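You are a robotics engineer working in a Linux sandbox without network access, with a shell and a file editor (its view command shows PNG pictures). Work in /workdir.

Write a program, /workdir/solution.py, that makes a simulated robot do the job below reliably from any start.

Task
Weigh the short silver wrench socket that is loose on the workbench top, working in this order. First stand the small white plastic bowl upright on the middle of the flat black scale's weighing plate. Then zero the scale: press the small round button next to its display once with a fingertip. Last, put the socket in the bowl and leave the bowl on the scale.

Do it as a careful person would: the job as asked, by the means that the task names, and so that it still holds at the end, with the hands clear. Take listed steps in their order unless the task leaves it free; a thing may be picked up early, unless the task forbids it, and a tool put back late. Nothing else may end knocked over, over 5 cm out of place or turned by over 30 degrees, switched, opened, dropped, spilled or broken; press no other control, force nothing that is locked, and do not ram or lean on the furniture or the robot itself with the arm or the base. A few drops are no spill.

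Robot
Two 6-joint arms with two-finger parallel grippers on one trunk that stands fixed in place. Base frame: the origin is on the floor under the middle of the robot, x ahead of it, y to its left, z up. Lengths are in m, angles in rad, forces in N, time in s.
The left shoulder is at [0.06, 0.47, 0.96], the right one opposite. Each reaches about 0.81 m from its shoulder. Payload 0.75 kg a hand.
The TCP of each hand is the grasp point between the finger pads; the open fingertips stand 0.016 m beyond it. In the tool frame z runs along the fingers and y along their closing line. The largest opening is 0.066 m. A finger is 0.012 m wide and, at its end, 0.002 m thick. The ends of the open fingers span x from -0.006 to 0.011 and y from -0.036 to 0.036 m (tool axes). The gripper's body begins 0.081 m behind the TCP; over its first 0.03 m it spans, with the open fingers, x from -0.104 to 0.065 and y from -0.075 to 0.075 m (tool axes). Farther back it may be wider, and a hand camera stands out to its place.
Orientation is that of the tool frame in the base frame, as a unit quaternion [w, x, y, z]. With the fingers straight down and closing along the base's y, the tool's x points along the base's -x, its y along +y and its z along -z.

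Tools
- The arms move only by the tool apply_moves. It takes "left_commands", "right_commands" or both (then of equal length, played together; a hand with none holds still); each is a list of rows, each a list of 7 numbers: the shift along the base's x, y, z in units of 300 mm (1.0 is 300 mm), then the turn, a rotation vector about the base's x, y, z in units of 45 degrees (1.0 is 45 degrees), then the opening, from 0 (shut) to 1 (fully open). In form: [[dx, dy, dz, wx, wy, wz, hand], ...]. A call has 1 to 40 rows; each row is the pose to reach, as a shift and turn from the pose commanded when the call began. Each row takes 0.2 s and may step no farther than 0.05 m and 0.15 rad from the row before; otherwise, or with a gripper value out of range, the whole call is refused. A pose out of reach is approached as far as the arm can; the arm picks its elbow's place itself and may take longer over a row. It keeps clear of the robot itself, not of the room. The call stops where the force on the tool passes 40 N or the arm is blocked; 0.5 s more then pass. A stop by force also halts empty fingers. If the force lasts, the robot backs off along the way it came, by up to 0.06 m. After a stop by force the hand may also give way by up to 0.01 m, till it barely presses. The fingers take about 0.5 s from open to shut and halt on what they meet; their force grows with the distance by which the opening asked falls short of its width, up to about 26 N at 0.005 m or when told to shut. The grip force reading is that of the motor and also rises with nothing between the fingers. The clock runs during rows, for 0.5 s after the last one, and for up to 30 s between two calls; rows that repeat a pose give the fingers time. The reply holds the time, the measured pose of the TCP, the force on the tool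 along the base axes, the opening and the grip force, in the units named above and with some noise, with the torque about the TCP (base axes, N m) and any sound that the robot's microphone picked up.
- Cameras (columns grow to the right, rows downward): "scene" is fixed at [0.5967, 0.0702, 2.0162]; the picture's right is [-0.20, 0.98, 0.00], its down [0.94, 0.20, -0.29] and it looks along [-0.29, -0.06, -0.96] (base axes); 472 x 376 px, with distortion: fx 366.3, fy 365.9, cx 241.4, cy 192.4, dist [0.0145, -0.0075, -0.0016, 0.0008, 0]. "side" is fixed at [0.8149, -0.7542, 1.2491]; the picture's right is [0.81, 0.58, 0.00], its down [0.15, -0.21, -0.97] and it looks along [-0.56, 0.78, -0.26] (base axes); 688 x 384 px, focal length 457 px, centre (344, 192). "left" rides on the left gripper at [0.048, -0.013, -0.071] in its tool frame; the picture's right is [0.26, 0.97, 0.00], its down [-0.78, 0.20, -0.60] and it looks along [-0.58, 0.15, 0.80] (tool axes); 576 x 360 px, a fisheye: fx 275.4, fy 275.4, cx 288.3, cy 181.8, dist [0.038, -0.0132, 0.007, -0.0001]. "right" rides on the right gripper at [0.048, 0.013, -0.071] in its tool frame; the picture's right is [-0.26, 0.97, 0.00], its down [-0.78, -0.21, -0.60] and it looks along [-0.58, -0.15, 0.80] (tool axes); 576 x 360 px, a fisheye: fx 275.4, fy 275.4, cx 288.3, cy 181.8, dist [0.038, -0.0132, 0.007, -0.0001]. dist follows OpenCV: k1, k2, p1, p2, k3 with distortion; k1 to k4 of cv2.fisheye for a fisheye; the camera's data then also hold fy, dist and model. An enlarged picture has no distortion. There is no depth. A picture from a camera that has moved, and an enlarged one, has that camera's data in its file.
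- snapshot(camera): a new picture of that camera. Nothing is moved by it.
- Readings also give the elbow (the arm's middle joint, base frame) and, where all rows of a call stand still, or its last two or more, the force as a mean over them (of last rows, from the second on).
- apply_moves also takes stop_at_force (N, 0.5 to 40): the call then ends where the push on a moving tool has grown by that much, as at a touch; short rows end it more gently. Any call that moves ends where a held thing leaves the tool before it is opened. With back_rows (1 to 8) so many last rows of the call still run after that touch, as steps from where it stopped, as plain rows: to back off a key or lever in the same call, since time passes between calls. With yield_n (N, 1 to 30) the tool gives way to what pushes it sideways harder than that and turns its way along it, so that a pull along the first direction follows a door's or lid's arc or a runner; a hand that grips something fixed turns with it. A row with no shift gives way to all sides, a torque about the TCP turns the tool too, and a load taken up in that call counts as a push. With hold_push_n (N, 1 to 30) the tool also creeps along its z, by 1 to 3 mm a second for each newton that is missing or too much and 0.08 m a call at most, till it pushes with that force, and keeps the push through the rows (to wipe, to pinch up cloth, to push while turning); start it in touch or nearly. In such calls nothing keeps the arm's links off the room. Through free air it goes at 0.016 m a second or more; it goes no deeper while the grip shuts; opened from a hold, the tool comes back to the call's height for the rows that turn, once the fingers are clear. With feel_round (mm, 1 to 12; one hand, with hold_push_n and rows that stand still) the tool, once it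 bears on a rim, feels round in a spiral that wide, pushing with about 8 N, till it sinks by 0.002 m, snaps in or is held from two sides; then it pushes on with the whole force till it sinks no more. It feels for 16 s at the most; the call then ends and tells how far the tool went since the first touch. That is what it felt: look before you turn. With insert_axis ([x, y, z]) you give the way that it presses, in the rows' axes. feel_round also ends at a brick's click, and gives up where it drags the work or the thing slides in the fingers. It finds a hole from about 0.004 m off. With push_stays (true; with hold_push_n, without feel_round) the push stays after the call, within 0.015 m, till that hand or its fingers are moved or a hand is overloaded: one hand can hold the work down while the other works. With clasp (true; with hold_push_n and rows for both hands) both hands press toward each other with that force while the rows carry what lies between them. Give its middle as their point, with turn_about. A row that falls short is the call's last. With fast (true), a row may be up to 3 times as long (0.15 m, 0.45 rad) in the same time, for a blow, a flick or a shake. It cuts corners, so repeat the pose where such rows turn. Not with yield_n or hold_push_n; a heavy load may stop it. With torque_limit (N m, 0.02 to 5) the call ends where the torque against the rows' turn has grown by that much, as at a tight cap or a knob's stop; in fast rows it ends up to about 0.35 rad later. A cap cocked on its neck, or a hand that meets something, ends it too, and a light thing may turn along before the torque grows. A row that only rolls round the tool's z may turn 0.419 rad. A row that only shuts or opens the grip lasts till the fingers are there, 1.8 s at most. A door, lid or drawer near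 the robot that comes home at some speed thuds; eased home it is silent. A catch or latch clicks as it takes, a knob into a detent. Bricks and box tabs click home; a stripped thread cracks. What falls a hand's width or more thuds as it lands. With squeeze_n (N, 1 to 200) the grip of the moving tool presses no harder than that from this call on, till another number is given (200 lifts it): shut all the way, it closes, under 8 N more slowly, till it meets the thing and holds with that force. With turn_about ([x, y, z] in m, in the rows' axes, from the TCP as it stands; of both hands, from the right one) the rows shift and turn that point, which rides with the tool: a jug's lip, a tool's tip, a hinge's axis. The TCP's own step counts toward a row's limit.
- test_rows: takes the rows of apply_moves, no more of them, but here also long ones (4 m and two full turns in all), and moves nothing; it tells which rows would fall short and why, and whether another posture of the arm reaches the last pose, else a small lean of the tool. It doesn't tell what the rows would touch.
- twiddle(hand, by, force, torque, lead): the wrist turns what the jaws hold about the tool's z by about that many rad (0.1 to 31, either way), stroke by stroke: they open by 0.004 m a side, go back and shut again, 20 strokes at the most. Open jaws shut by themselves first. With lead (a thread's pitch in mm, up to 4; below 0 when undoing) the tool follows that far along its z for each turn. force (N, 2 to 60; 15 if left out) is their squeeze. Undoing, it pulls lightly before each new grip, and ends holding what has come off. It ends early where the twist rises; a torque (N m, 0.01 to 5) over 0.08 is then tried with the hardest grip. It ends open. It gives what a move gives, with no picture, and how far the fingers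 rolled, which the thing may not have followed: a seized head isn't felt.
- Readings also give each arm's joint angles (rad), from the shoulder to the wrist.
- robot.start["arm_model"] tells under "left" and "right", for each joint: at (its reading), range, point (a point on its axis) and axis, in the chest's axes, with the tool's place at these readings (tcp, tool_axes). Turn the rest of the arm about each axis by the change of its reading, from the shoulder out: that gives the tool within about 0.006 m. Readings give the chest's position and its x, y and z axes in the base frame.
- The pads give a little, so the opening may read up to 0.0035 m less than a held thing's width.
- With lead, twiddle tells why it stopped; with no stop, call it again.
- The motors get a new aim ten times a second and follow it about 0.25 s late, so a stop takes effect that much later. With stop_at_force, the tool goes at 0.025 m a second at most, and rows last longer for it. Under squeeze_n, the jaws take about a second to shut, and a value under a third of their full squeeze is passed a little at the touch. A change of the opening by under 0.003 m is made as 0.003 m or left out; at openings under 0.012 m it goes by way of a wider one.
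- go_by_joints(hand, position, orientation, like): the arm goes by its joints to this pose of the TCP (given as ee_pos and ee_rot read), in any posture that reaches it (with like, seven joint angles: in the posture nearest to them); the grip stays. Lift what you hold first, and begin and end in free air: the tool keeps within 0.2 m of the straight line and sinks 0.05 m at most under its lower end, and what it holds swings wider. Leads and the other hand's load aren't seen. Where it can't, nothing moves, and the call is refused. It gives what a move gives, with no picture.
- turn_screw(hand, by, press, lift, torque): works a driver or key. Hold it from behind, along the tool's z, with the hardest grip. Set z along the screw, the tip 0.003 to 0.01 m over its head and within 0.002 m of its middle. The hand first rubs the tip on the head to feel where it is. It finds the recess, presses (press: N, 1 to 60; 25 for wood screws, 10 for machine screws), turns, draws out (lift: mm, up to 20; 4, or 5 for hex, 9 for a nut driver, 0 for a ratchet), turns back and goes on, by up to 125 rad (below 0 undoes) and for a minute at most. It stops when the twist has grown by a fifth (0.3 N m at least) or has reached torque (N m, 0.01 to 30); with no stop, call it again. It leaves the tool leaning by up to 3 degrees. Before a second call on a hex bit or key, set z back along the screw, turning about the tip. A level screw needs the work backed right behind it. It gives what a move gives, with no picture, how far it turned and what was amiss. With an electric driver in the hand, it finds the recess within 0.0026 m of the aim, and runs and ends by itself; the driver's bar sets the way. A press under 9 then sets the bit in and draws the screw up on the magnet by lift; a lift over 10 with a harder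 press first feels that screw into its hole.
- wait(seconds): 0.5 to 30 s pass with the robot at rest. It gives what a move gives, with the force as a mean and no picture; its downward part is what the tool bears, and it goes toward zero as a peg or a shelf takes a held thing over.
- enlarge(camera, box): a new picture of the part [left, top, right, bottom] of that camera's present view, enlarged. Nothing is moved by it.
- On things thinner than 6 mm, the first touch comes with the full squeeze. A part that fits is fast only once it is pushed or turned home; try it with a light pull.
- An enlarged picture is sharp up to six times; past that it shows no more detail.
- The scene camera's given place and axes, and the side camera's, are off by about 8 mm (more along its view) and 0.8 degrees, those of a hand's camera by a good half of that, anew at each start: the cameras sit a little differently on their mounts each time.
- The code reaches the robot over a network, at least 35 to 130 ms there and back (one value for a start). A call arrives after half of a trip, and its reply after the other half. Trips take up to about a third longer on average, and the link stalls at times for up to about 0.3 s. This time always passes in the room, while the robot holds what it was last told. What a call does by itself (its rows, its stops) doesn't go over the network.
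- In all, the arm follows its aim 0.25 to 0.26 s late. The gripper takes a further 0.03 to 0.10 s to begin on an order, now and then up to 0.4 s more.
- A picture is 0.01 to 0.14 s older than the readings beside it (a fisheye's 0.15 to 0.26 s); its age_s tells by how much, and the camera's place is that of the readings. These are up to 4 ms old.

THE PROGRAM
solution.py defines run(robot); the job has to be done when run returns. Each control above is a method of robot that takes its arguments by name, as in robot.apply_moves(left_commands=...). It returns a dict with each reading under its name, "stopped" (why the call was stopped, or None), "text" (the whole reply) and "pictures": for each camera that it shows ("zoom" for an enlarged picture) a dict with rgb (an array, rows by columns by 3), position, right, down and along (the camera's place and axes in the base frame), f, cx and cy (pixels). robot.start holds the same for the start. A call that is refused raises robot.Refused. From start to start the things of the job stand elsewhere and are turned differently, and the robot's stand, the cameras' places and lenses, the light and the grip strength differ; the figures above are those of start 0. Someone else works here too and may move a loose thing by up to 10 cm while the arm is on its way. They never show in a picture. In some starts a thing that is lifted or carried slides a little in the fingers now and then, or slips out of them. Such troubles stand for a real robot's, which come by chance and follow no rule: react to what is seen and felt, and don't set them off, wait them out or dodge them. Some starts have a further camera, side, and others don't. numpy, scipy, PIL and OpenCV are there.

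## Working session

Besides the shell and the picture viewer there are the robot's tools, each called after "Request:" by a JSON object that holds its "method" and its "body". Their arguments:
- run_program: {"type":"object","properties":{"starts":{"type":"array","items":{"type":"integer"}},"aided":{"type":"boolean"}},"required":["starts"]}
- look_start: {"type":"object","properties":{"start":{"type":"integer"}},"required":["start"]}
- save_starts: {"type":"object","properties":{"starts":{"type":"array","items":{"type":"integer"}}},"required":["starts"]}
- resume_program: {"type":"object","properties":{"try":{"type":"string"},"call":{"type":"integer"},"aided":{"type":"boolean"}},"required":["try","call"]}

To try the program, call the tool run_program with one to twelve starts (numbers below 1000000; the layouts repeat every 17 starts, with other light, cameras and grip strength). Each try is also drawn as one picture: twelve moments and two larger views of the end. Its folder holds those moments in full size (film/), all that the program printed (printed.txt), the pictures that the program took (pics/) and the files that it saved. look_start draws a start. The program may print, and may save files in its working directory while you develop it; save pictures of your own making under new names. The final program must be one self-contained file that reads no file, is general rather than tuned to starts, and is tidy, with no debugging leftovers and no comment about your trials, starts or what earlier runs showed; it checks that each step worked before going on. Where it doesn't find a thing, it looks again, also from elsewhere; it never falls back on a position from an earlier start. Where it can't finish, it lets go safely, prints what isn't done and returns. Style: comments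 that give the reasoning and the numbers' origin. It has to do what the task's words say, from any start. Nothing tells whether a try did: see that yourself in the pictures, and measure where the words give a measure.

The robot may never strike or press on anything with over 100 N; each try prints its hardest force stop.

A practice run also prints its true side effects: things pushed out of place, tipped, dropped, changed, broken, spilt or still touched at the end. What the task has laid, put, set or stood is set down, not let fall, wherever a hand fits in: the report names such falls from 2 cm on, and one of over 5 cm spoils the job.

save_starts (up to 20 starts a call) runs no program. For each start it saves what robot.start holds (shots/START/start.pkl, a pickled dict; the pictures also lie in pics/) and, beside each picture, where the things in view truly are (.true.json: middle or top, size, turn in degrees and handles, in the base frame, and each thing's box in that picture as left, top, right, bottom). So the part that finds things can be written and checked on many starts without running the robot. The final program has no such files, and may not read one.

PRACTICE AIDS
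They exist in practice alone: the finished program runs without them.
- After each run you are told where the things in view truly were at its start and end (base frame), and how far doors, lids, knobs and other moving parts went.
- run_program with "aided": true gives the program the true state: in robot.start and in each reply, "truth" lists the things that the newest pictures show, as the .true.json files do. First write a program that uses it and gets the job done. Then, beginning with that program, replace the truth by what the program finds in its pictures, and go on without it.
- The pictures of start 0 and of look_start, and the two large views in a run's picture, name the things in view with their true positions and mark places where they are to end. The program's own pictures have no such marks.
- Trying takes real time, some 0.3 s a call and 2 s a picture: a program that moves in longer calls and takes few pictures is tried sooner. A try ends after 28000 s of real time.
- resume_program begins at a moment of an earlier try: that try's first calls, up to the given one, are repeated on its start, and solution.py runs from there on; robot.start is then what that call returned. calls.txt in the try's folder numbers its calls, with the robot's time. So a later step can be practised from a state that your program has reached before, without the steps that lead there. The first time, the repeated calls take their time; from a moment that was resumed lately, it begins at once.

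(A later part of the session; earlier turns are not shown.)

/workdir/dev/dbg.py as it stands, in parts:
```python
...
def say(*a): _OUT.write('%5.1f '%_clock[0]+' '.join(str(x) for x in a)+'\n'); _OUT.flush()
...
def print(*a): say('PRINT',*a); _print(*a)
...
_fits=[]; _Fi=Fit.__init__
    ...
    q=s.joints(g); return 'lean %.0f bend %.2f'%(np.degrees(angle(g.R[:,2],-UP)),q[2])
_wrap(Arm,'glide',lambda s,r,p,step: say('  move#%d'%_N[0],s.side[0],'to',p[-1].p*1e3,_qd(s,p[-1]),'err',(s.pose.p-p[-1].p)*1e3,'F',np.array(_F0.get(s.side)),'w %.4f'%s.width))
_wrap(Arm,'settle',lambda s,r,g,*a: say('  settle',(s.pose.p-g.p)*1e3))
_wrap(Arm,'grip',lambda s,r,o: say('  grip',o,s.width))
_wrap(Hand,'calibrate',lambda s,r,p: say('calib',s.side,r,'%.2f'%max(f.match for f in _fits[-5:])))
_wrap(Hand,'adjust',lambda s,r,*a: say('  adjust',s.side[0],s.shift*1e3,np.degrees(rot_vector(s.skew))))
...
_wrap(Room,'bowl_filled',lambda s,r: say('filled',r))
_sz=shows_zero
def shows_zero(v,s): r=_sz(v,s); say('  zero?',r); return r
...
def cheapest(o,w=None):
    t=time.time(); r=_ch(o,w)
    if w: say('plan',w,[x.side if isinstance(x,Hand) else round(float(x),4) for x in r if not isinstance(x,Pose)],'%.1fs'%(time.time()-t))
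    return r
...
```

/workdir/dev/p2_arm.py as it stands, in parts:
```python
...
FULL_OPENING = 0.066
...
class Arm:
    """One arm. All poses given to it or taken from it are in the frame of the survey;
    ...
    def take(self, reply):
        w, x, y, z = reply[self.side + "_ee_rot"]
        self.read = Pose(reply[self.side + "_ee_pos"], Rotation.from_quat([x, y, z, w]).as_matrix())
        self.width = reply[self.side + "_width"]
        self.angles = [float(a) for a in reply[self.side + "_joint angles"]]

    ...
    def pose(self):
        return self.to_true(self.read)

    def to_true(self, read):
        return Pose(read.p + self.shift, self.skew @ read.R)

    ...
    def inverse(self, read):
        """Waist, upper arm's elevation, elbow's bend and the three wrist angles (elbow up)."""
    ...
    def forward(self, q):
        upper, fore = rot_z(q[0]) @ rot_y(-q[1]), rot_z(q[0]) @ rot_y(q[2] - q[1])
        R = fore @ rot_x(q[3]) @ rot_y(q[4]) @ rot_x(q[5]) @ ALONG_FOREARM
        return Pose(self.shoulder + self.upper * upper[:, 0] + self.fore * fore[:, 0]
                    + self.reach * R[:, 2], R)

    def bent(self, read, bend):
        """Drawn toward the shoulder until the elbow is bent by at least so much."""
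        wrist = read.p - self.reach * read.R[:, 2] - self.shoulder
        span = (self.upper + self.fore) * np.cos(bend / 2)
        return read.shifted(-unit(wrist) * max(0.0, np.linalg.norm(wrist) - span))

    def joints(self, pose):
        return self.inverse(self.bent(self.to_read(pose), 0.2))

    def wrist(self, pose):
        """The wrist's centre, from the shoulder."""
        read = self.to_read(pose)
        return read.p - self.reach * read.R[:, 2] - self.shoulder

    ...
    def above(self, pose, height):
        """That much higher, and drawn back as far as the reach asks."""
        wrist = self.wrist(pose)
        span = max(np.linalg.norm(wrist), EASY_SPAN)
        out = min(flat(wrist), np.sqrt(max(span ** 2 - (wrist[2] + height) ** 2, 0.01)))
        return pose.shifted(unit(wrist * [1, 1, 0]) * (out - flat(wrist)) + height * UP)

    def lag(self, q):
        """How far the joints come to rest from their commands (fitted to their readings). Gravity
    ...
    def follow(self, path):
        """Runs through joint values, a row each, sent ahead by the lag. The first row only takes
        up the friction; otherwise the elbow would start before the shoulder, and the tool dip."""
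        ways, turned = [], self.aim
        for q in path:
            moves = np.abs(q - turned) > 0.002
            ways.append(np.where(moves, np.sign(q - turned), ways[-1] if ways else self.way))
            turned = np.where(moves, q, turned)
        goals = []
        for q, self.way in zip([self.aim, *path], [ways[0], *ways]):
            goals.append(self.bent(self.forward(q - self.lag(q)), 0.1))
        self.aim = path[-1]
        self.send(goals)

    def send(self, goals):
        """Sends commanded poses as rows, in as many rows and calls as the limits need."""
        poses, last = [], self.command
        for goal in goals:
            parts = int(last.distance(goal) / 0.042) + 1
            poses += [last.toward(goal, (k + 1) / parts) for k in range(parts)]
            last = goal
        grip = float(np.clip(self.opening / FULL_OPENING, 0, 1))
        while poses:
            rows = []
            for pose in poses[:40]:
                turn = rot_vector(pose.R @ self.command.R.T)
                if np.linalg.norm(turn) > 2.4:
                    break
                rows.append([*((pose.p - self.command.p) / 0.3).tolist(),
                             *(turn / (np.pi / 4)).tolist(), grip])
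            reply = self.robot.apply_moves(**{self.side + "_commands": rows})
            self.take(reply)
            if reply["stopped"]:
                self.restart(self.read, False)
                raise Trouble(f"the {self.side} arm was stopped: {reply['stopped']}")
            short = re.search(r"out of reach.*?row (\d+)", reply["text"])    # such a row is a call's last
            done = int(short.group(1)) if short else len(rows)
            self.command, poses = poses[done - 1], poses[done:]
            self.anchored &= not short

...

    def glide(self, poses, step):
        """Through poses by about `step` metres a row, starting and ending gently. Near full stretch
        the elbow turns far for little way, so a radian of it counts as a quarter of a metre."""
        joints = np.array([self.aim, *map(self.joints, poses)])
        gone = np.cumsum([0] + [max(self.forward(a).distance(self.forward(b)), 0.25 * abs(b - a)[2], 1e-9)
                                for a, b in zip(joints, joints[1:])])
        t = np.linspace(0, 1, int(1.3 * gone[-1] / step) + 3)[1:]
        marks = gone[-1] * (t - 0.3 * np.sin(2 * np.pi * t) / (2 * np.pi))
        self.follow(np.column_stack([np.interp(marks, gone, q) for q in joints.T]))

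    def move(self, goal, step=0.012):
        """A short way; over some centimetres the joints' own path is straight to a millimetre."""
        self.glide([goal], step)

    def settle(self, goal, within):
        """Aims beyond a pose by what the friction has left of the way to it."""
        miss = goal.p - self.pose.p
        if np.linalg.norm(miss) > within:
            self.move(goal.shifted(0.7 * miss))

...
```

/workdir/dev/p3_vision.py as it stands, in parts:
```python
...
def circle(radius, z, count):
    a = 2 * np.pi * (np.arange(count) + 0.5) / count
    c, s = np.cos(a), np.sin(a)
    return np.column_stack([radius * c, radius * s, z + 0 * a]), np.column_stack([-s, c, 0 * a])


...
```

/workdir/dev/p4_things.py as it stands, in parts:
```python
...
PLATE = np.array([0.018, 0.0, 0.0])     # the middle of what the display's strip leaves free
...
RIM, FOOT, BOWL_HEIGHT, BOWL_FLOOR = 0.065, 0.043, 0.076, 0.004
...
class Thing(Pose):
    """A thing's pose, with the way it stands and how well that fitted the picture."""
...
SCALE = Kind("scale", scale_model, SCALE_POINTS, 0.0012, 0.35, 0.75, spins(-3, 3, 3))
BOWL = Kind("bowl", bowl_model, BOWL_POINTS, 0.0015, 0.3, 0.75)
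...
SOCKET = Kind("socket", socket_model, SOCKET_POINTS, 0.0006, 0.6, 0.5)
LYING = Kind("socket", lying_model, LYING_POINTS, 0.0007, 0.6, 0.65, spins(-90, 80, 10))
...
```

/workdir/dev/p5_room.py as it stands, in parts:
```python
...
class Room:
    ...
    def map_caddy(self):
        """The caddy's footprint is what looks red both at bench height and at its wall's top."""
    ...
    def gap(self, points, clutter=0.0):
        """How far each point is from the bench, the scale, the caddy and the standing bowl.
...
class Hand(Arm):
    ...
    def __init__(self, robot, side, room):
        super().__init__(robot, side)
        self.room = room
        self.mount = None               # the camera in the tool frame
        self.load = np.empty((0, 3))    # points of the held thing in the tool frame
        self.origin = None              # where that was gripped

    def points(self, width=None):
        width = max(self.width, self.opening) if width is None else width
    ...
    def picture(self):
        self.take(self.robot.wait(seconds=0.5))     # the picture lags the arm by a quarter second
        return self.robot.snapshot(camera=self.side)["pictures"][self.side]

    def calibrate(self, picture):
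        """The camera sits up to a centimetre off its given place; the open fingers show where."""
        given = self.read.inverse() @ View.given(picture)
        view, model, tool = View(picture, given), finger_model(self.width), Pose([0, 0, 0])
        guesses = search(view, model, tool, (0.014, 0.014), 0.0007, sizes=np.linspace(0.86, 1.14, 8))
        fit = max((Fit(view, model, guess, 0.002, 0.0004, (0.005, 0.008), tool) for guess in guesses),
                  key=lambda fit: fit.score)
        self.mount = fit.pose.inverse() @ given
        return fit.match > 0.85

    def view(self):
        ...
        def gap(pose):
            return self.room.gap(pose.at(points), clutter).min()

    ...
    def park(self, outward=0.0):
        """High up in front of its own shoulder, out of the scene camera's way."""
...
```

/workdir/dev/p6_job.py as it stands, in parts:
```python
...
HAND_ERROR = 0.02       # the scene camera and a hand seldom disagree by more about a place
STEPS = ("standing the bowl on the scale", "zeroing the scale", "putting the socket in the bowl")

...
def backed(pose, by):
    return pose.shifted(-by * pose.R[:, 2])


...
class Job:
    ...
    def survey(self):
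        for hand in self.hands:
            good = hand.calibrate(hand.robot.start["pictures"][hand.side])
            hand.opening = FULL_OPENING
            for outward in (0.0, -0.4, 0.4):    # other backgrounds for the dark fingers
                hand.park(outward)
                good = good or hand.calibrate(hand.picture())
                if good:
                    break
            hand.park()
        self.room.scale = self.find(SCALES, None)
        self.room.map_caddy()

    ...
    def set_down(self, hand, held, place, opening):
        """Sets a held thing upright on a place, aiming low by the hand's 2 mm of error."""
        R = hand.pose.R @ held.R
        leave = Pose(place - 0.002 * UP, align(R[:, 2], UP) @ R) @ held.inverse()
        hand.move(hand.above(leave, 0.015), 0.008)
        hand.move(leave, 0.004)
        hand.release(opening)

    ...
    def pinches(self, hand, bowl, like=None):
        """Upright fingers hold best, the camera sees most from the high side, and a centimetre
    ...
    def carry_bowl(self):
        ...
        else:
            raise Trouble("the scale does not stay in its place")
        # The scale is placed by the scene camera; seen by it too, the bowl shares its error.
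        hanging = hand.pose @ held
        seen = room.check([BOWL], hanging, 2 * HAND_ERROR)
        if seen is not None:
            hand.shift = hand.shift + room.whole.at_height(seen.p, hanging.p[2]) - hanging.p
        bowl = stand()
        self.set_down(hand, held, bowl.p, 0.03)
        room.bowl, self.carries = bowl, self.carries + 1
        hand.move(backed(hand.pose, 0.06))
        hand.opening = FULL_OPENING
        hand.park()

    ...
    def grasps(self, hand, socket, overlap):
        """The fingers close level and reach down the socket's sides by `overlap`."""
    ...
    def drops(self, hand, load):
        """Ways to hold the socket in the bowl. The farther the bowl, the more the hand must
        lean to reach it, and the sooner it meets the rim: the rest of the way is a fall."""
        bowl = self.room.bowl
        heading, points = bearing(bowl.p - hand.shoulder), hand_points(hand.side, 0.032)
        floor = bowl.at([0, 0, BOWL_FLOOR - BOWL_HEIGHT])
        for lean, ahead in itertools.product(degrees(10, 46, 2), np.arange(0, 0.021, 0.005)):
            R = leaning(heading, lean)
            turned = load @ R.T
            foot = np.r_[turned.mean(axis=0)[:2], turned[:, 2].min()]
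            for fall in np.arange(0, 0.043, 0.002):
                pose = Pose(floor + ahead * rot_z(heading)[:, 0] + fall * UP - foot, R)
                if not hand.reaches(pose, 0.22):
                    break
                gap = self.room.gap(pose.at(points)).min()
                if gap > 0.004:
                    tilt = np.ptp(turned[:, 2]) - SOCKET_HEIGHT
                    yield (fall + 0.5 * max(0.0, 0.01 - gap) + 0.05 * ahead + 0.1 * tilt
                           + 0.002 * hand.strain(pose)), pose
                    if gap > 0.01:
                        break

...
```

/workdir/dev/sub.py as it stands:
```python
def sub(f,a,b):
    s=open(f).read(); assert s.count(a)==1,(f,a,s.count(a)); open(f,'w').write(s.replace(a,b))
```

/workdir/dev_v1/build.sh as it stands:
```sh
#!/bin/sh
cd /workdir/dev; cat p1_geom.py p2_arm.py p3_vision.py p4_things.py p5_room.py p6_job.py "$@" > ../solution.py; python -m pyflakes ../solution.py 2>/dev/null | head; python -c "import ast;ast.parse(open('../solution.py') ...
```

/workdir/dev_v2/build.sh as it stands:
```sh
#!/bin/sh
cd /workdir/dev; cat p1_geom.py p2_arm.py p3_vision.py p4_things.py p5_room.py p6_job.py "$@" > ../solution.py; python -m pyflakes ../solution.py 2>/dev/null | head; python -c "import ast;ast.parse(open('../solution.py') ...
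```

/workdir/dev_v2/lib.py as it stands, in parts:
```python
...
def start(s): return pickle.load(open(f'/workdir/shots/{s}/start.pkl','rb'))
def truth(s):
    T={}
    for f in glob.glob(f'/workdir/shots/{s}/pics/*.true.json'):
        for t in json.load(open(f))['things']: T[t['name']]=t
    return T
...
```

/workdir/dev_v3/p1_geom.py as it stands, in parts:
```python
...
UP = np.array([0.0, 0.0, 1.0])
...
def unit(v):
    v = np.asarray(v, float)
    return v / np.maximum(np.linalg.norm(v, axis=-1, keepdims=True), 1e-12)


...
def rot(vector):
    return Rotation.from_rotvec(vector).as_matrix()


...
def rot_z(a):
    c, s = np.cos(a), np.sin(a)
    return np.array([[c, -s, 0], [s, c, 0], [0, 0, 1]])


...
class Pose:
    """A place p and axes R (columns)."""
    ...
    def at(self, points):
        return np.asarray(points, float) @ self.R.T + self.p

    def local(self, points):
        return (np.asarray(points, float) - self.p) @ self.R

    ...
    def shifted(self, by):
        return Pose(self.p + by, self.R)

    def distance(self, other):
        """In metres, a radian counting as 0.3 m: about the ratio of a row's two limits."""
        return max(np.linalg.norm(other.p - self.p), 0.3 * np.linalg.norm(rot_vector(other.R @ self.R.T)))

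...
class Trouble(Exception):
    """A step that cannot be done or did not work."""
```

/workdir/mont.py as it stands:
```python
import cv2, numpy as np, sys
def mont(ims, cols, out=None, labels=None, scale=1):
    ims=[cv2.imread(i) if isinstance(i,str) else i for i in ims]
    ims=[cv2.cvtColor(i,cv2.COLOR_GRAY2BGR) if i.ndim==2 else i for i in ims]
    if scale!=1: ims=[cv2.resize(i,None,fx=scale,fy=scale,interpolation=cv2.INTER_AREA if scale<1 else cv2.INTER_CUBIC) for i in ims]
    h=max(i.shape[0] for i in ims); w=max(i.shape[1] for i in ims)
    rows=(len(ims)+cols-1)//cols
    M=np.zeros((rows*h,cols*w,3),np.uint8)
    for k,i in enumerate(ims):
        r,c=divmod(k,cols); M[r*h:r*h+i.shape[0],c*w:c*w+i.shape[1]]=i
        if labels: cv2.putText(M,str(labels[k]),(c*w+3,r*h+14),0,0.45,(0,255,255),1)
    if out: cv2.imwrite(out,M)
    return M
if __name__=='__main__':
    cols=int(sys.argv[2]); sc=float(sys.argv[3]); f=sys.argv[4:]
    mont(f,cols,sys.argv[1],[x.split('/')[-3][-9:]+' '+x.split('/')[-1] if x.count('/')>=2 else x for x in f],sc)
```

```bash
cd /workdir/dev; python - <<'E'
from sub import sub
sub('p1_geom.py','''    """A step that cannot be done or did not work."""
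''','''    """A step that cannot be done or did not work."""


class Overload(Trouble):
    """A move that was stopped by the force on the tool."""
''')
sub('p2_arm.py','''        up the friction; otherwise the elbow would start before the shoulder, and the tool dip."""
        ways, turned = [], self.aim
        for q in path:
            moves = np.abs(q - turned) > 0.002
            ways.append(np.where(moves, np.sign(q - turned), ways[-1] if ways else self.way))
            turned = np.where(moves, q, turned)
        goals = []
        for q, self.way in zip([self.aim, *path], [ways[0], *ways]):
            goals.append(self.bent(self.forward(q - self.lag(q)), 0.1))
        self.aim = path[-1]
        self.send(goals)
''','''        up the friction; otherwise the elbow would start before the shoulder, and the tool dip.
        An elbow that is not to turn is left slack, so that its friction does not read as force."""
        ways, turned = [self.way * [1, 1, 0, 1, 1, 1]], self.aim
        for q in path:
            moves = np.abs(q - turned) > 0.002
            ways.append(np.where(moves, np.sign(q - turned), ways[-1]))
            turned = np.where(moves, q, turned)
        goals = []
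        for q, self.way in zip([self.aim, *path], [ways[1], *ways[1:]]):
            goals.append(self.bent(self.forward(q - self.lag(q)), 0.1))
        self.aim = path[-1]
        self.send(goals)
        if not self.anchored:       # reading and lag tell the commanded pose to a few millimetres
            self.aim = self.joints(self.pose)
            self.command = self.forward(self.aim - self.lag(self.aim))
''')
sub('p2_arm.py','''                raise Trouble(f"the {self.side} arm was stopped: {reply['stopped']}")
''','''                why = reply["stopped"].split(";")[0]
                raise (Overload if "force" in why else Trouble)(f"the {self.side} arm was {why}")
''')
sub('p2_arm.py','''    def glide(self, poses, step):
        """Through poses by about `step` metres a row, starting and ending gently. Near full stretch
        the elbow turns far for little way, so a radian of it counts as a quarter of a metre."""
''','''    def glide(self, poses, step, resumes=2):
        """Through poses by about `step` metres a row, starting and ending gently. Near full stretch
        the elbow turns far for little way, so a radian of it counts as a quarter of a metre.
        There the joints' friction alone reads as 35 to 40 N, so such a stop is not final at once."""
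''')
sub('p2_arm.py','''        self.follow(np.column_stack([np.interp(marks, gone, q) for q in joints.T]))
''','''        try:
            self.follow(np.column_stack([np.interp(marks, gone, q) for q in joints.T]))
        except Overload:
            if not resumes or self.aim[2] > 0.7:
                raise
            passed = int(np.argmin([self.pose.distance(pose) for pose in poses])) + 1
            self.glide(poses[passed:] or poses[-1:], step, resumes - 1)
            self.glide(poses[-1:], step, 0)     # the commanded pose was not known the first time
''')
sub('p2_arm.py','''    def settle(self, goal, within):''','''    def rise(self, height, step=0.012):
        """From the aim, not from the reading, so that a stretched arm rises by its shoulder alone."""
        self.move(self.above(self.to_true(self.forward(self.aim)), height), step)

    def settle(self, goal, within):''')
s=open('p6_job.py').read()
import re
s,n=re.subn(r'hand\.move\(hand\.above\(hand\.pose, ([\d.]+)\)',r'hand.rise(\1',s); print(n)
open('p6_job.py','w').write(s)
sub('p6_job.py','''        self.set_down(hand, held, bowl.p, 0.03)
        room.bowl, self.carries = bowl, self.carries + 1
        hand.move(backed(hand.pose, 0.06))
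''','''        self.set_down(hand, held, bowl.p, 0.045)
        room.bowl, self.carries = bowl, self.carries + 1
        hand.rise(0.055)
''')
sub('dbg.py',"lambda s,r,p,step: say('  move#","lambda s,r,p,*a: say('  move#")
E
grep -n "rise(" p6_job.py; grep -h -o "stopped in row[^;]*;" ../runs/0*/printed.txt | sed 's/[0-9]\+/N/' | sort | uniq -c
cat > f_oldlift.py <<'E'

# ---- DEV: lift with the elbow bending, to practise the resume
def _rise(s,h,step=0.012):
    g=s.above(s.pose,h); s.move(g.shifted(-0.004*unit(s.wrist(g))),step)
Arm.rise=_rise
E
./build.sh dbg.py f_oldlift.py
```

```text
5
131:        hand.rise(0.03, 0.008)
218:        hand.rise(0.055)
266:        hand.rise(0.04)
372:        hand.rise(0.09, 0.01)
398:                    hand.rise(0.02)
406:                hand.rise(0.07)
      2 stopped in row N (right hand): the force on the tool passed its limit at 40 N (the readings are from after the stop);
      5 stopped in row N (right hand): the held thing left the tool;
```

Request:
{"method": "run_program", "body": {"starts": [41], "aided": true}}

```text
start 41: the program ran to its end; ended at 115 s after 85 calls; force stops 1, the hardest at 40 N; side effects: none; picture: runs/018_start41/film.png
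truly, at the start (base frame, m): plastic bowl middle [0.54, 0.066, 0.938], turned 167.0 degrees; parts scale pan top [0.538, -0.11, 0.918], turned -90.0 degrees; parts scale tare button middle [0.434, -0.165, 0.919], slid to -0.0 (shut 0.0, open 0.002); socket middle [0.602, -0.416, 0.92], turned -126.0 degrees; woodworking vise jaw middle [0.325, -0.37, 0.835], slid to 0.0 (shut -0.12, open 0.044); parts scale middle [0.52, -0.11, 0.909], turned -90.0 degrees; green mat middle [0.565, -0.41, 0.904], turned -90.0 degrees; woodworking vise handle middle [0.272, -0.374, 0.741], turned to 0.0 degrees (shut 0.0, open 360.0)
truly, at the end (base frame, m): plastic bowl middle [0.538, -0.108, 0.956], turned 152.0 degrees; parts scale pan top [0.538, -0.11, 0.918], turned -90.0 degrees; parts scale tare button middle [0.434, -0.165, 0.919], slid to -0.0 (shut 0.0, open 0.002); socket middle [0.551, -0.095, 0.936], turned -95.0 degrees; woodworking vise jaw middle [0.325, -0.37, 0.835], slid to 0.0 (shut -0.12, open 0.044); pliers jaw middle [0.523, -0.623, 0.908], turned to 0.0 degrees (shut 0.0, open 28.0); green mat middle [0.565, -0.41, 0.904], turned -90.0 degrees; combination pliers middle [0.525, -0.643, 0.908], turned -8.0 degrees; woodworking vise handle middle [0.272, -0.374, 0.741], turned to 0.0 degrees (shut 0.0, open 360.0)
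truly, parts that move: parts scale tare button slides from 0 (shut) to 2 (open) mm: -0 at the start, -0 to 2 on the way, -0 at the end; woodworking vise jaw slides from -120 (shut) to 44 (open) mm: 0 at the start, 0 to 0 on the way, 0 at the end; woodworking vise handle turns from 0 (shut) to 360 (open) degrees: 0 at the start, 0 to 0 on the way, 0 at the end; pliers jaw turns from 0 (shut) to 28 (open) degrees: 0 at the start, 0 to 0 on the way, 0 at the end; right top bench drawer slides from 0 (shut) to 451 (open) mm: 0 at the start, 0 to 0 on the way, 0 at the end
Done: the socket is in the bowl, on the scale that was zeroed with that bowl.
```

```bash
cd /workdir/dev; sed 's/  */ /g; s/\[ /[/g' ../runs/018_start41/log.txt | cut -c1-150 | sed -n 20,60p | grep -v -E "scale scene|find scale"
```

```text
 17.3 move#15 r to [461.6 41.3 1011.3] lean 34 bend 0.54 err [-0.6 -0. -1.1] F [-21.4 -23.1 -6.8] w 0.0549
 18.4 locate#17 bowl hand OK seen 0.47 match 1.00 -guess [0. -0.3 0.6] tilt 0.7 -true [-6.9 6. 8.3] 0
 18.4 adjust r [-8.4 10.6 8. ] [-0.9 -2.7 0. ]
 21.0 move#18 r to [471.3 61.3 978. ] lean 34 bend 0.43 err [-0.2 -0.2 -0.6] F [-17.9 -21.4 -3.4] w 0.0549
 21.0 settle [-0.2 -0.2 -0.6]
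 22.4 TRUE plastic bowl [538. 61. 939.] by [-2. -5. 1.] tilt 1 yaw 162.0
 22.4 grip 0.0 0.0018
 24.7 TRUE plastic bowl [528. 51. 969.] by [-10. -10. 30.] tilt 1 yaw 162.0
 24.7 move#20 r to [461.7 51.4 1006.6] lean 34 bend 0.49 err [0. 0.6 1.6] F [25.9 27. 4. ] w 0.0018
 25.8 locate#22 bowl hand OK seen 0.40 match 1.00 -guess [-2.8 -4.8 2. ] tilt 0.5 -true [-7.4 6.8 8.9] 1
 29.1 TRUE plastic bowl [538. -110. 977.] by [10. -161. 8.] tilt 0 yaw 152.0
 29.1 move#23 r to [469.6 -97.7 1024.3] lean 34 bend 1.18 err [0.2 0.6 -1.4] F [18.2 14.9 3.8] w 0.0018
 30.2 locate#25 bowl hand OK seen 0.40 match 1.00 -guess [1.3 -0. -6.3] tilt 1.7 -true [-7.8 8.3 8.6] 0
 30.2 moved? scale False
 30.2 locate#27 bowl scene OK seen 0.61 match 1.00 -guess [-1.6 -2.4 8.2] tilt 1.5 -true [-9.4 5.9 16.8] 0
 32.2 TRUE plastic bowl [536. -109. 967.] by [-2. 2. -10.] tilt 2 yaw 152.0
 32.2 move#28 r to [468.3 -97.7 1014. ] lean 35 bend 1.22 err [-0. -0.7 -1. ] F [18.1 13.4 2.5] w 0.0018
 34.3 TRUE plastic bowl [538. -108. 957.] by [2. 1. -10.] tilt 2 yaw 152.0
 34.3 move#29 r to [468.3 -97.7 999. ] lean 35 bend 1.26 err [0.9 -0.3 2.8] F [3.6 3.8 10.5] w 0.0018
 36.4 grip 0.045 0.0451
 38.9 move#31 r to [466.1 -99.4 1054.8] lean 35 bend 1.13 err [-0.5 -0.8 -0.9] F [0.2 0.3 -8.5] w 0.0451
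 44.2 move#32 r to [251.2 -461.3 1167.8] lean 3 bend 1.48 err [0.7 0.4 -0.3] F [11.1 2.3 9.4] w 0.0661
 44.2 locate#33 bowl scene OK seen 1.00 match 1.00 -guess [-0.2 0.8 7.5] tilt 0.2 -true [-9.3 5.8 15.2] 0
 44.2 find bowl [529.8 -101.6 1001.7]
 44.2 off centre True [0.9 1.5]
 44.2 plan reach the button [0.2544, 'right'] 0.1s
 49.0 move#35 r to [427. -157.9 1004.9] lean 5 bend 1.03 err [-0.9 -0.9 0.9] F [-14.8 -12.3 -4.2] w 0.0000
 49.0 locate#36 bowl scene OK seen 0.64 match 1.00 -guess [-1. -0.4 6.7] tilt 0.1 -true [-9.2 5.9 14.4] 0
 49.0 moved? bowl False
 50.2 locate#38 scale hand OK seen 0.60 match 0.97 -guess [0.9 -0.3 2.3] tilt 1.1 -true [-8.3 6.8 10. ] 0
 50.2 moved? scale False
 50.2 adjust r [-8.8 10.7 7.6] [-1.7 -1.9 -0.3]
 52.4 move#40 r to [427. -157.9 969.9] lean 5 bend 1.16 err [-0.3 -0.9 0.3] F [18.8 14.6 2.6] w 0.0000
 53.6 locate#42 scale hand OK seen 0.61 match 0.98 -guess [0.3 -0.2 0.5] tilt 0.7 -true [-8.8 6.9 8.3] 0
 53.6 adjust r [-8.3 10.2 7.7] [-1.5 -1.2 0. ]
 53.6 locate#43 bowl scene OK seen 0.67 match 1.00 -guess [-1. -0.4 6.8] tilt 0.1 -true [-9.2 5.9 14.5] 0
 53.6 moved? bowl False
```

```bash
cd /workdir/dev; sed 's/  */ /g; s/\[ /[/g' ../runs/018_start41/log.txt | cut -c1-150 | grep -B5 -A8 CALL
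```

```text
 98.0 TRUE socket [547. -98. 957.] by [27. 21. -75.] tilt 1 yaw -95.0
 98.0 move#74 r to [539.2 -94.1 977.7] lean 16 bend 0.32 err [-0.3 1.2 1.9] F [1.5 1.5 5.7] w 0.0255
100.4 TRUE socket [552. -95. 936.] by [5. 3. -21.] tilt 0 yaw -95.0
100.4 move#75 r to [544.2 -90.5 959.7] lean 16 bend 0.32 err [-0.6 1.1 -1.2] F [-21.7 -16.3 -4. ] w 0.0255
102.2 grip 0.0315 0.0315
103.8 CALL 77 apply_moves stopped in row 6 (right hand): the force on the tool passed its limit at 40 N (the readings are from after the stop); the co
106.8 move#78 r to [510. -114.7 1047.3] lean 16 bend 0.40 err [1.6 1.1 13. ] F [29.2 21.3 10.6] w 0.0315
108.3 move#79 r to [510. -114.7 1047.3] lean 16 bend 0.40 err [-0.5 0. -2.1] F [-8.7 -5.8 -2.2] w 0.0315
108.3 move#79 r to [510. -114.7 1047.3] lean 16 bend 0.40 err [-0.5 0. -2.1] F [-8.7 -5.8 -2.2] w 0.0315
113.2 move#80 r to [251.9 -461.2 1167.6] lean 3 bend 1.48 err [0.5 0.8 -1.8] F [10.9 1.5 9. ] w 0.0655
114.1 locate#82 bowl scene OK seen 1.00 match 1.00 -guess [-1. -0.5 7.5] tilt 0.2 -true [-9.2 5.8 15.2] 0
114.1 find bowl [529.9 -101.6 1001.7]
114.1 locate#83 scale scene OK seen 1.00 match 0.94 -guess [-0.1 -0.1 0.6] tilt 1.7 -true [-9.2 7. 8.3] 0
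114.1 find scale [510.9 -103. 925.7]
```

```bash
cd /workdir/dev; ./build.sh dbg.py; grep -h "adjust" ../runs/01[67]*/log.txt | python -c "
import sys,re,numpy as np
np.set_printoptions(precision=1,suppress=True)
for side in 'lr':
  pass
L=[l for l in sys.stdin]
for side in 'lr':
  A=np.array([[float(x) for g in re.findall(r'\[([^\]]*)\]',l) for x in g.split()] for l in L if 'adjust '+side in l])
  print(side,len(A),A.mean(0),A.std(0),A.min(0),A.max(0))
"
cat > t_reach.py <<'E'
exec(open('/workdir/dev/lib.py').read())
class Rb: pass
rng=np.random.default_rng(int(sys.argv[1]) if len(sys.argv)>1 else 0)
for s in (0,1,3,4,5,7,11,12,13,16):
    rb=Rb(); rb.start=start(s); T=truth(s); job=Job(rb); room=job.room
    sc=np.array(T['parts scale']['centre']); b0=np.array(T['plastic bowl']['centre']); s0=np.array(T['socket']['centre'])
    room.bench=0.9; room.view=lambda *a: room.whole; room.scale=Thing([sc[0],sc[1],0.918],np.eye(3),SCALE); room.map_caddy()
    bad=[];bads=[];n=0
    while n<25:
        a=rng.uniform(0,6.28); p=b0+rng.uniform(0.05,0.1)*rot_z(a)[:,0]; p[2]=0.976
        room.bowl=None
        if room.gap(Pose(p).at(circle(FOOT+0.005,-0.07,24)[0])).min()<0.004 or room.gap(Pose(p).at(circle(RIM,0,24)[0])).min()<0.005 or p[0]<sc[0]-0.09: continue
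        n+=1
        for h in job.hands:
            # true hand error only: the scene camera's error does not change what is reachable
            h.shift=rng.normal(0,0.006,3)-[0,0,0.006]; h.skew=rot(rng.normal(0,0.035,3)+np.radians([0,-1.5,0]))
        room.bowl=Thing(p,np.eye(3),BOWL)
        if not any(True for h in job.hands for w in job.pinches(h,room.bowl)): bad.append((p[:2]*1e3).round().astype(int).tolist())
    room.bowl=Thing(room.scale.at(PLATE)+BOWL_HEIGHT*UP,np.eye(3),BOWL); n=0; C=[]
    while n<8:
        a=rng.uniform(0,6.28); p=s0+rng.uniform(0.05,0.1)*rot_z(a)[:,0]; p[2]=0.93
        if room.gap(Pose(p).at(circle(0.03,-0.015,24)[0])).min()<0.01: continue
        n+=1
        for h in job.hands: h.shift=rng.normal(0,0.006,3)-[0,0,0.006]; h.skew=rot(rng.normal(0,0.035,3)+np.radians([0,-1.5,0]))
        w=cheapest(w for h in job.hands for w in job.ways(h,Thing(p,np.eye(3),SOCKET)))
        C.append(round(w[0]*1e3) if w else (p[:2]*1e3).round().tolist())
    print(s,sc[:2]*1e3,b0[:2]*1e3,'bowl bad',bad,'socket',C,flush=True)
E
time python t_reach.py
```

```text
l 104 [-0.2 -2.4 -4.4  0.2 -0.   0.1] [11.   9.7  9.1  1.2  1.5  1.4] [-24.8 -17.9 -28.7  -2.   -4.2  -3.7] [25.1 25.9 16.1  2.4  2.2  3. ]
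r 129 [-2.9  2.4 -3.4  0.2 -0.5  0.6] [10.8  8.8 10.2  1.6  2.   2.3] [-27.5 -18.1 -25.7  -3.   -5.1  -4.5] [18.7 22.9 18.9  4.7  3.9  5.8]
0 [ 470. -110.] [417.  69.] bowl bad [] socket [-5, -5, -5, -5, -5, -5, -5, -5]
1 [470. -60.] [431. 132.] bowl bad [] socket [-4, -4, -3, -5, -4, -4, -4, -5]
3 [570. -60.] [512. 129.] bowl bad [] socket [22, 15, 18, 22, 15, 24, 16, 18]
4 [470.  90.] [461. 274.] bowl bad [] socket [31, 30, 31, 31, 31, 31, 31, 28]
5 [520. -60.] [477. 134.] bowl bad [] socket [-2, 3, -1, 12, 11, 12, 1, 2]
7 [ 520. -110.] [540.  66.] bowl bad [] socket [-3, -4, -4, -2, -1, -4, -5, -4]
11 [520. -60.] [558. 128.] bowl bad [] socket [1, -1, -1, 1, -2, 3, 3, 3]
12 [ 520. -110.] [565.  82.] bowl bad [] socket [-4, -3, -4, -3, -3, -2, -4, -4]
13 [520. -10.] [546. 167.] bowl bad [] socket [18, 22, 23, 21, 15, 25, 11, 26]
16 [570. -10.] [540. 166.] bowl bad [] socket [29, 26, 31, 23, 28, 31, 30, 29]
real	0m51.546s
user	0m51.615s
sys	0m0.076s
```

```bash
cd /workdir/dev; cat > t_reach2.py <<'E'
exec(open('/workdir/dev/lib.py').read())
class Rb: pass
rng=np.random.default_rng(1)
for s in (16,3,13):
    rb=Rb(); rb.start=start(s); T=truth(s); job=Job(rb); room=job.room
    sc=np.array(T['parts scale']['centre']); s0=np.array(T['socket']['centre'])
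    room.bench=0.9; room.view=lambda *a: room.whole; room.scale=Thing([sc[0],sc[1],0.918],np.eye(3),SCALE); room.map_caddy()
    room.bowl=Thing(room.scale.at(PLATE)+BOWL_HEIGHT*UP,np.eye(3),BOWL)
    for K in (SOCKET,LYING):
        C=[]
        for n in range(25):
            h=job.hands[1]; h.shift=rng.normal(0,0.008,3)-[0,0,0.006]; h.skew=rot(rng.normal(0,0.04,3)+np.radians([0,-1.5,0]))
            so=Thing([s0[0]-0.02,s0[1]+0.08,0.904+K.height],rot_z(rng.uniform(0,6.28)),K)
            _,_,ov=cheapest(job.ways(h,so)); _,take=cheapest(job.grasps(h,so,ov)); load=take.local(so.at(K.points))
            d=cheapest(job.drops(h,load))
            C.append(round((d[1].at(load)[:,2].min()-0.922)*1e3) if d else 99)
        print(s,K is LYING,sorted(C),flush=True)
E
time python t_reach2.py
```

```text
16 False [22, 24, 26, 26, 26, 26, 26, 26, 28, 28, 28, 28, 30, 30, 30, 30, 30, 30, 30, 30, 30, 32, 32, 32, 32]
16 True [34, 38, 38, 38, 40, 40, 40, 40, 40, 40, 40, 40, 42, 42, 42, 99, 99, 99, 99, 99, 99, 99, 99, 99, 99]
3 False [10, 10, 10, 14, 14, 14, 14, 16, 16, 16, 16, 16, 16, 16, 20, 20, 20, 22, 22, 22, 22, 22, 22, 28, 28]
3 True [14, 16, 18, 22, 22, 24, 24, 26, 28, 28, 28, 28, 30, 30, 30, 30, 30, 30, 32, 34, 36, 36, 38, 40, 99]
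13 False [2, 10, 10, 14, 14, 14, 14, 16, 16, 16, 16, 20, 20, 20, 20, 20, 20, 20, 20, 22, 22, 22, 22, 22, 26]
13 True [18, 18, 18, 20, 20, 22, 22, 22, 24, 24, 24, 24, 24, 24, 24, 26, 28, 28, 28, 28, 28, 30, 30, 32, 38]
real	1m5.557s
user	1m5.497s
sys	0m0.073s
```

```bash
cd /workdir/dev; python - <<'E'
from sub import sub
sub('p6_job.py','''            for fall in np.arange(0, 0.043, 0.002):
''','''            for fall in np.arange(0, LONGEST_FALL + 0.001, 0.002):
''')
sub('p6_job.py','''STEPS = (''','''LONGEST_FALL = 0.046    # 5 cm are too much, and the hand's height may be 4 mm off
STEPS = (''')
sub('p6_job.py','''            good = hand.calibrate(hand.robot.start["pictures"][hand.side])
            hand.opening = FULL_OPENING
            for outward in (0.0, -0.4, 0.4):    # other backgrounds for the dark fingers
                hand.park(outward)
                good = good or hand.calibrate(hand.picture())
                if good:
                    break
            hand.park()
''','''            hand.opening = FULL_OPENING
            for outward in (0.0, -0.4, 0.4):    # other backgrounds for the dark fingers
                if hand.mount_match < 0.85:
                    hand.park(outward)
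                    hand.calibrate(hand.picture())
            hand.park()
''')
sub('p5_room.py','''        self.mount = None               # the camera in the tool frame
''','''        self.mount = None               # the camera in the tool frame
        self.mount_match = 0.0          # how well the fingers' outlines bear that out
''')
sub('p5_room.py','''        self.origin = None              # where that was gripped
''','''        self.origin = None              # where that was gripped
        self.calibrate(robot.start["pictures"][side])
''')
sub('p5_room.py','''        self.mount = fit.pose.inverse() @ given
        return fit.match > 0.85
''','''        if fit.match >= self.mount_match:
            self.mount, self.mount_match = fit.pose.inverse() @ given, fit.match
''')
sub('dbg.py',"say('calib',s.side,r,'%.2f'%max(f.match for f in _fits[-5:]))","say('calib',s.side,'%.2f'%s.mount_match)")
sub('dbg.py',"_sz=shows_zero","def _cnt(a,b): say('  count',a,b); return a\n_sz=shows_zero")
E
cat > build.sh <<'E'
#!/bin/sh
cd /workdir/dev; cat p1_geom.py p2_arm.py p3_vision.py p4_things.py p5_room.py p6_job.py "$@" > ../solution.py
[ $# -gt 0 ] && sed -i 's/return np.sum(slope\[seen\] > 0.12) > 40/return _cnt(np.sum(slope[seen] > 0.12), seen.sum()) > 40/' ../solution.py
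python -m pyflakes ../solution.py 2>/dev/null | head; python -c "import ast;ast.parse(open('../solution.py').read())"
E
./build.sh dbg.py; grep -h calib ../runs/01[3-7]*/log.txt | awk '{print $NF}' | sort | uniq -c | awk '{printf "%s x%s, ",$2,$1}'
```

```text
0.90 x1, 0.91 x3, 0.92 x5, 0.93 x3, 0.94 x2, 0.95 x24, 0.96 x11, 0.97 x17, 0.98 x5, 0.99 x12, 1.00 x5, 
```

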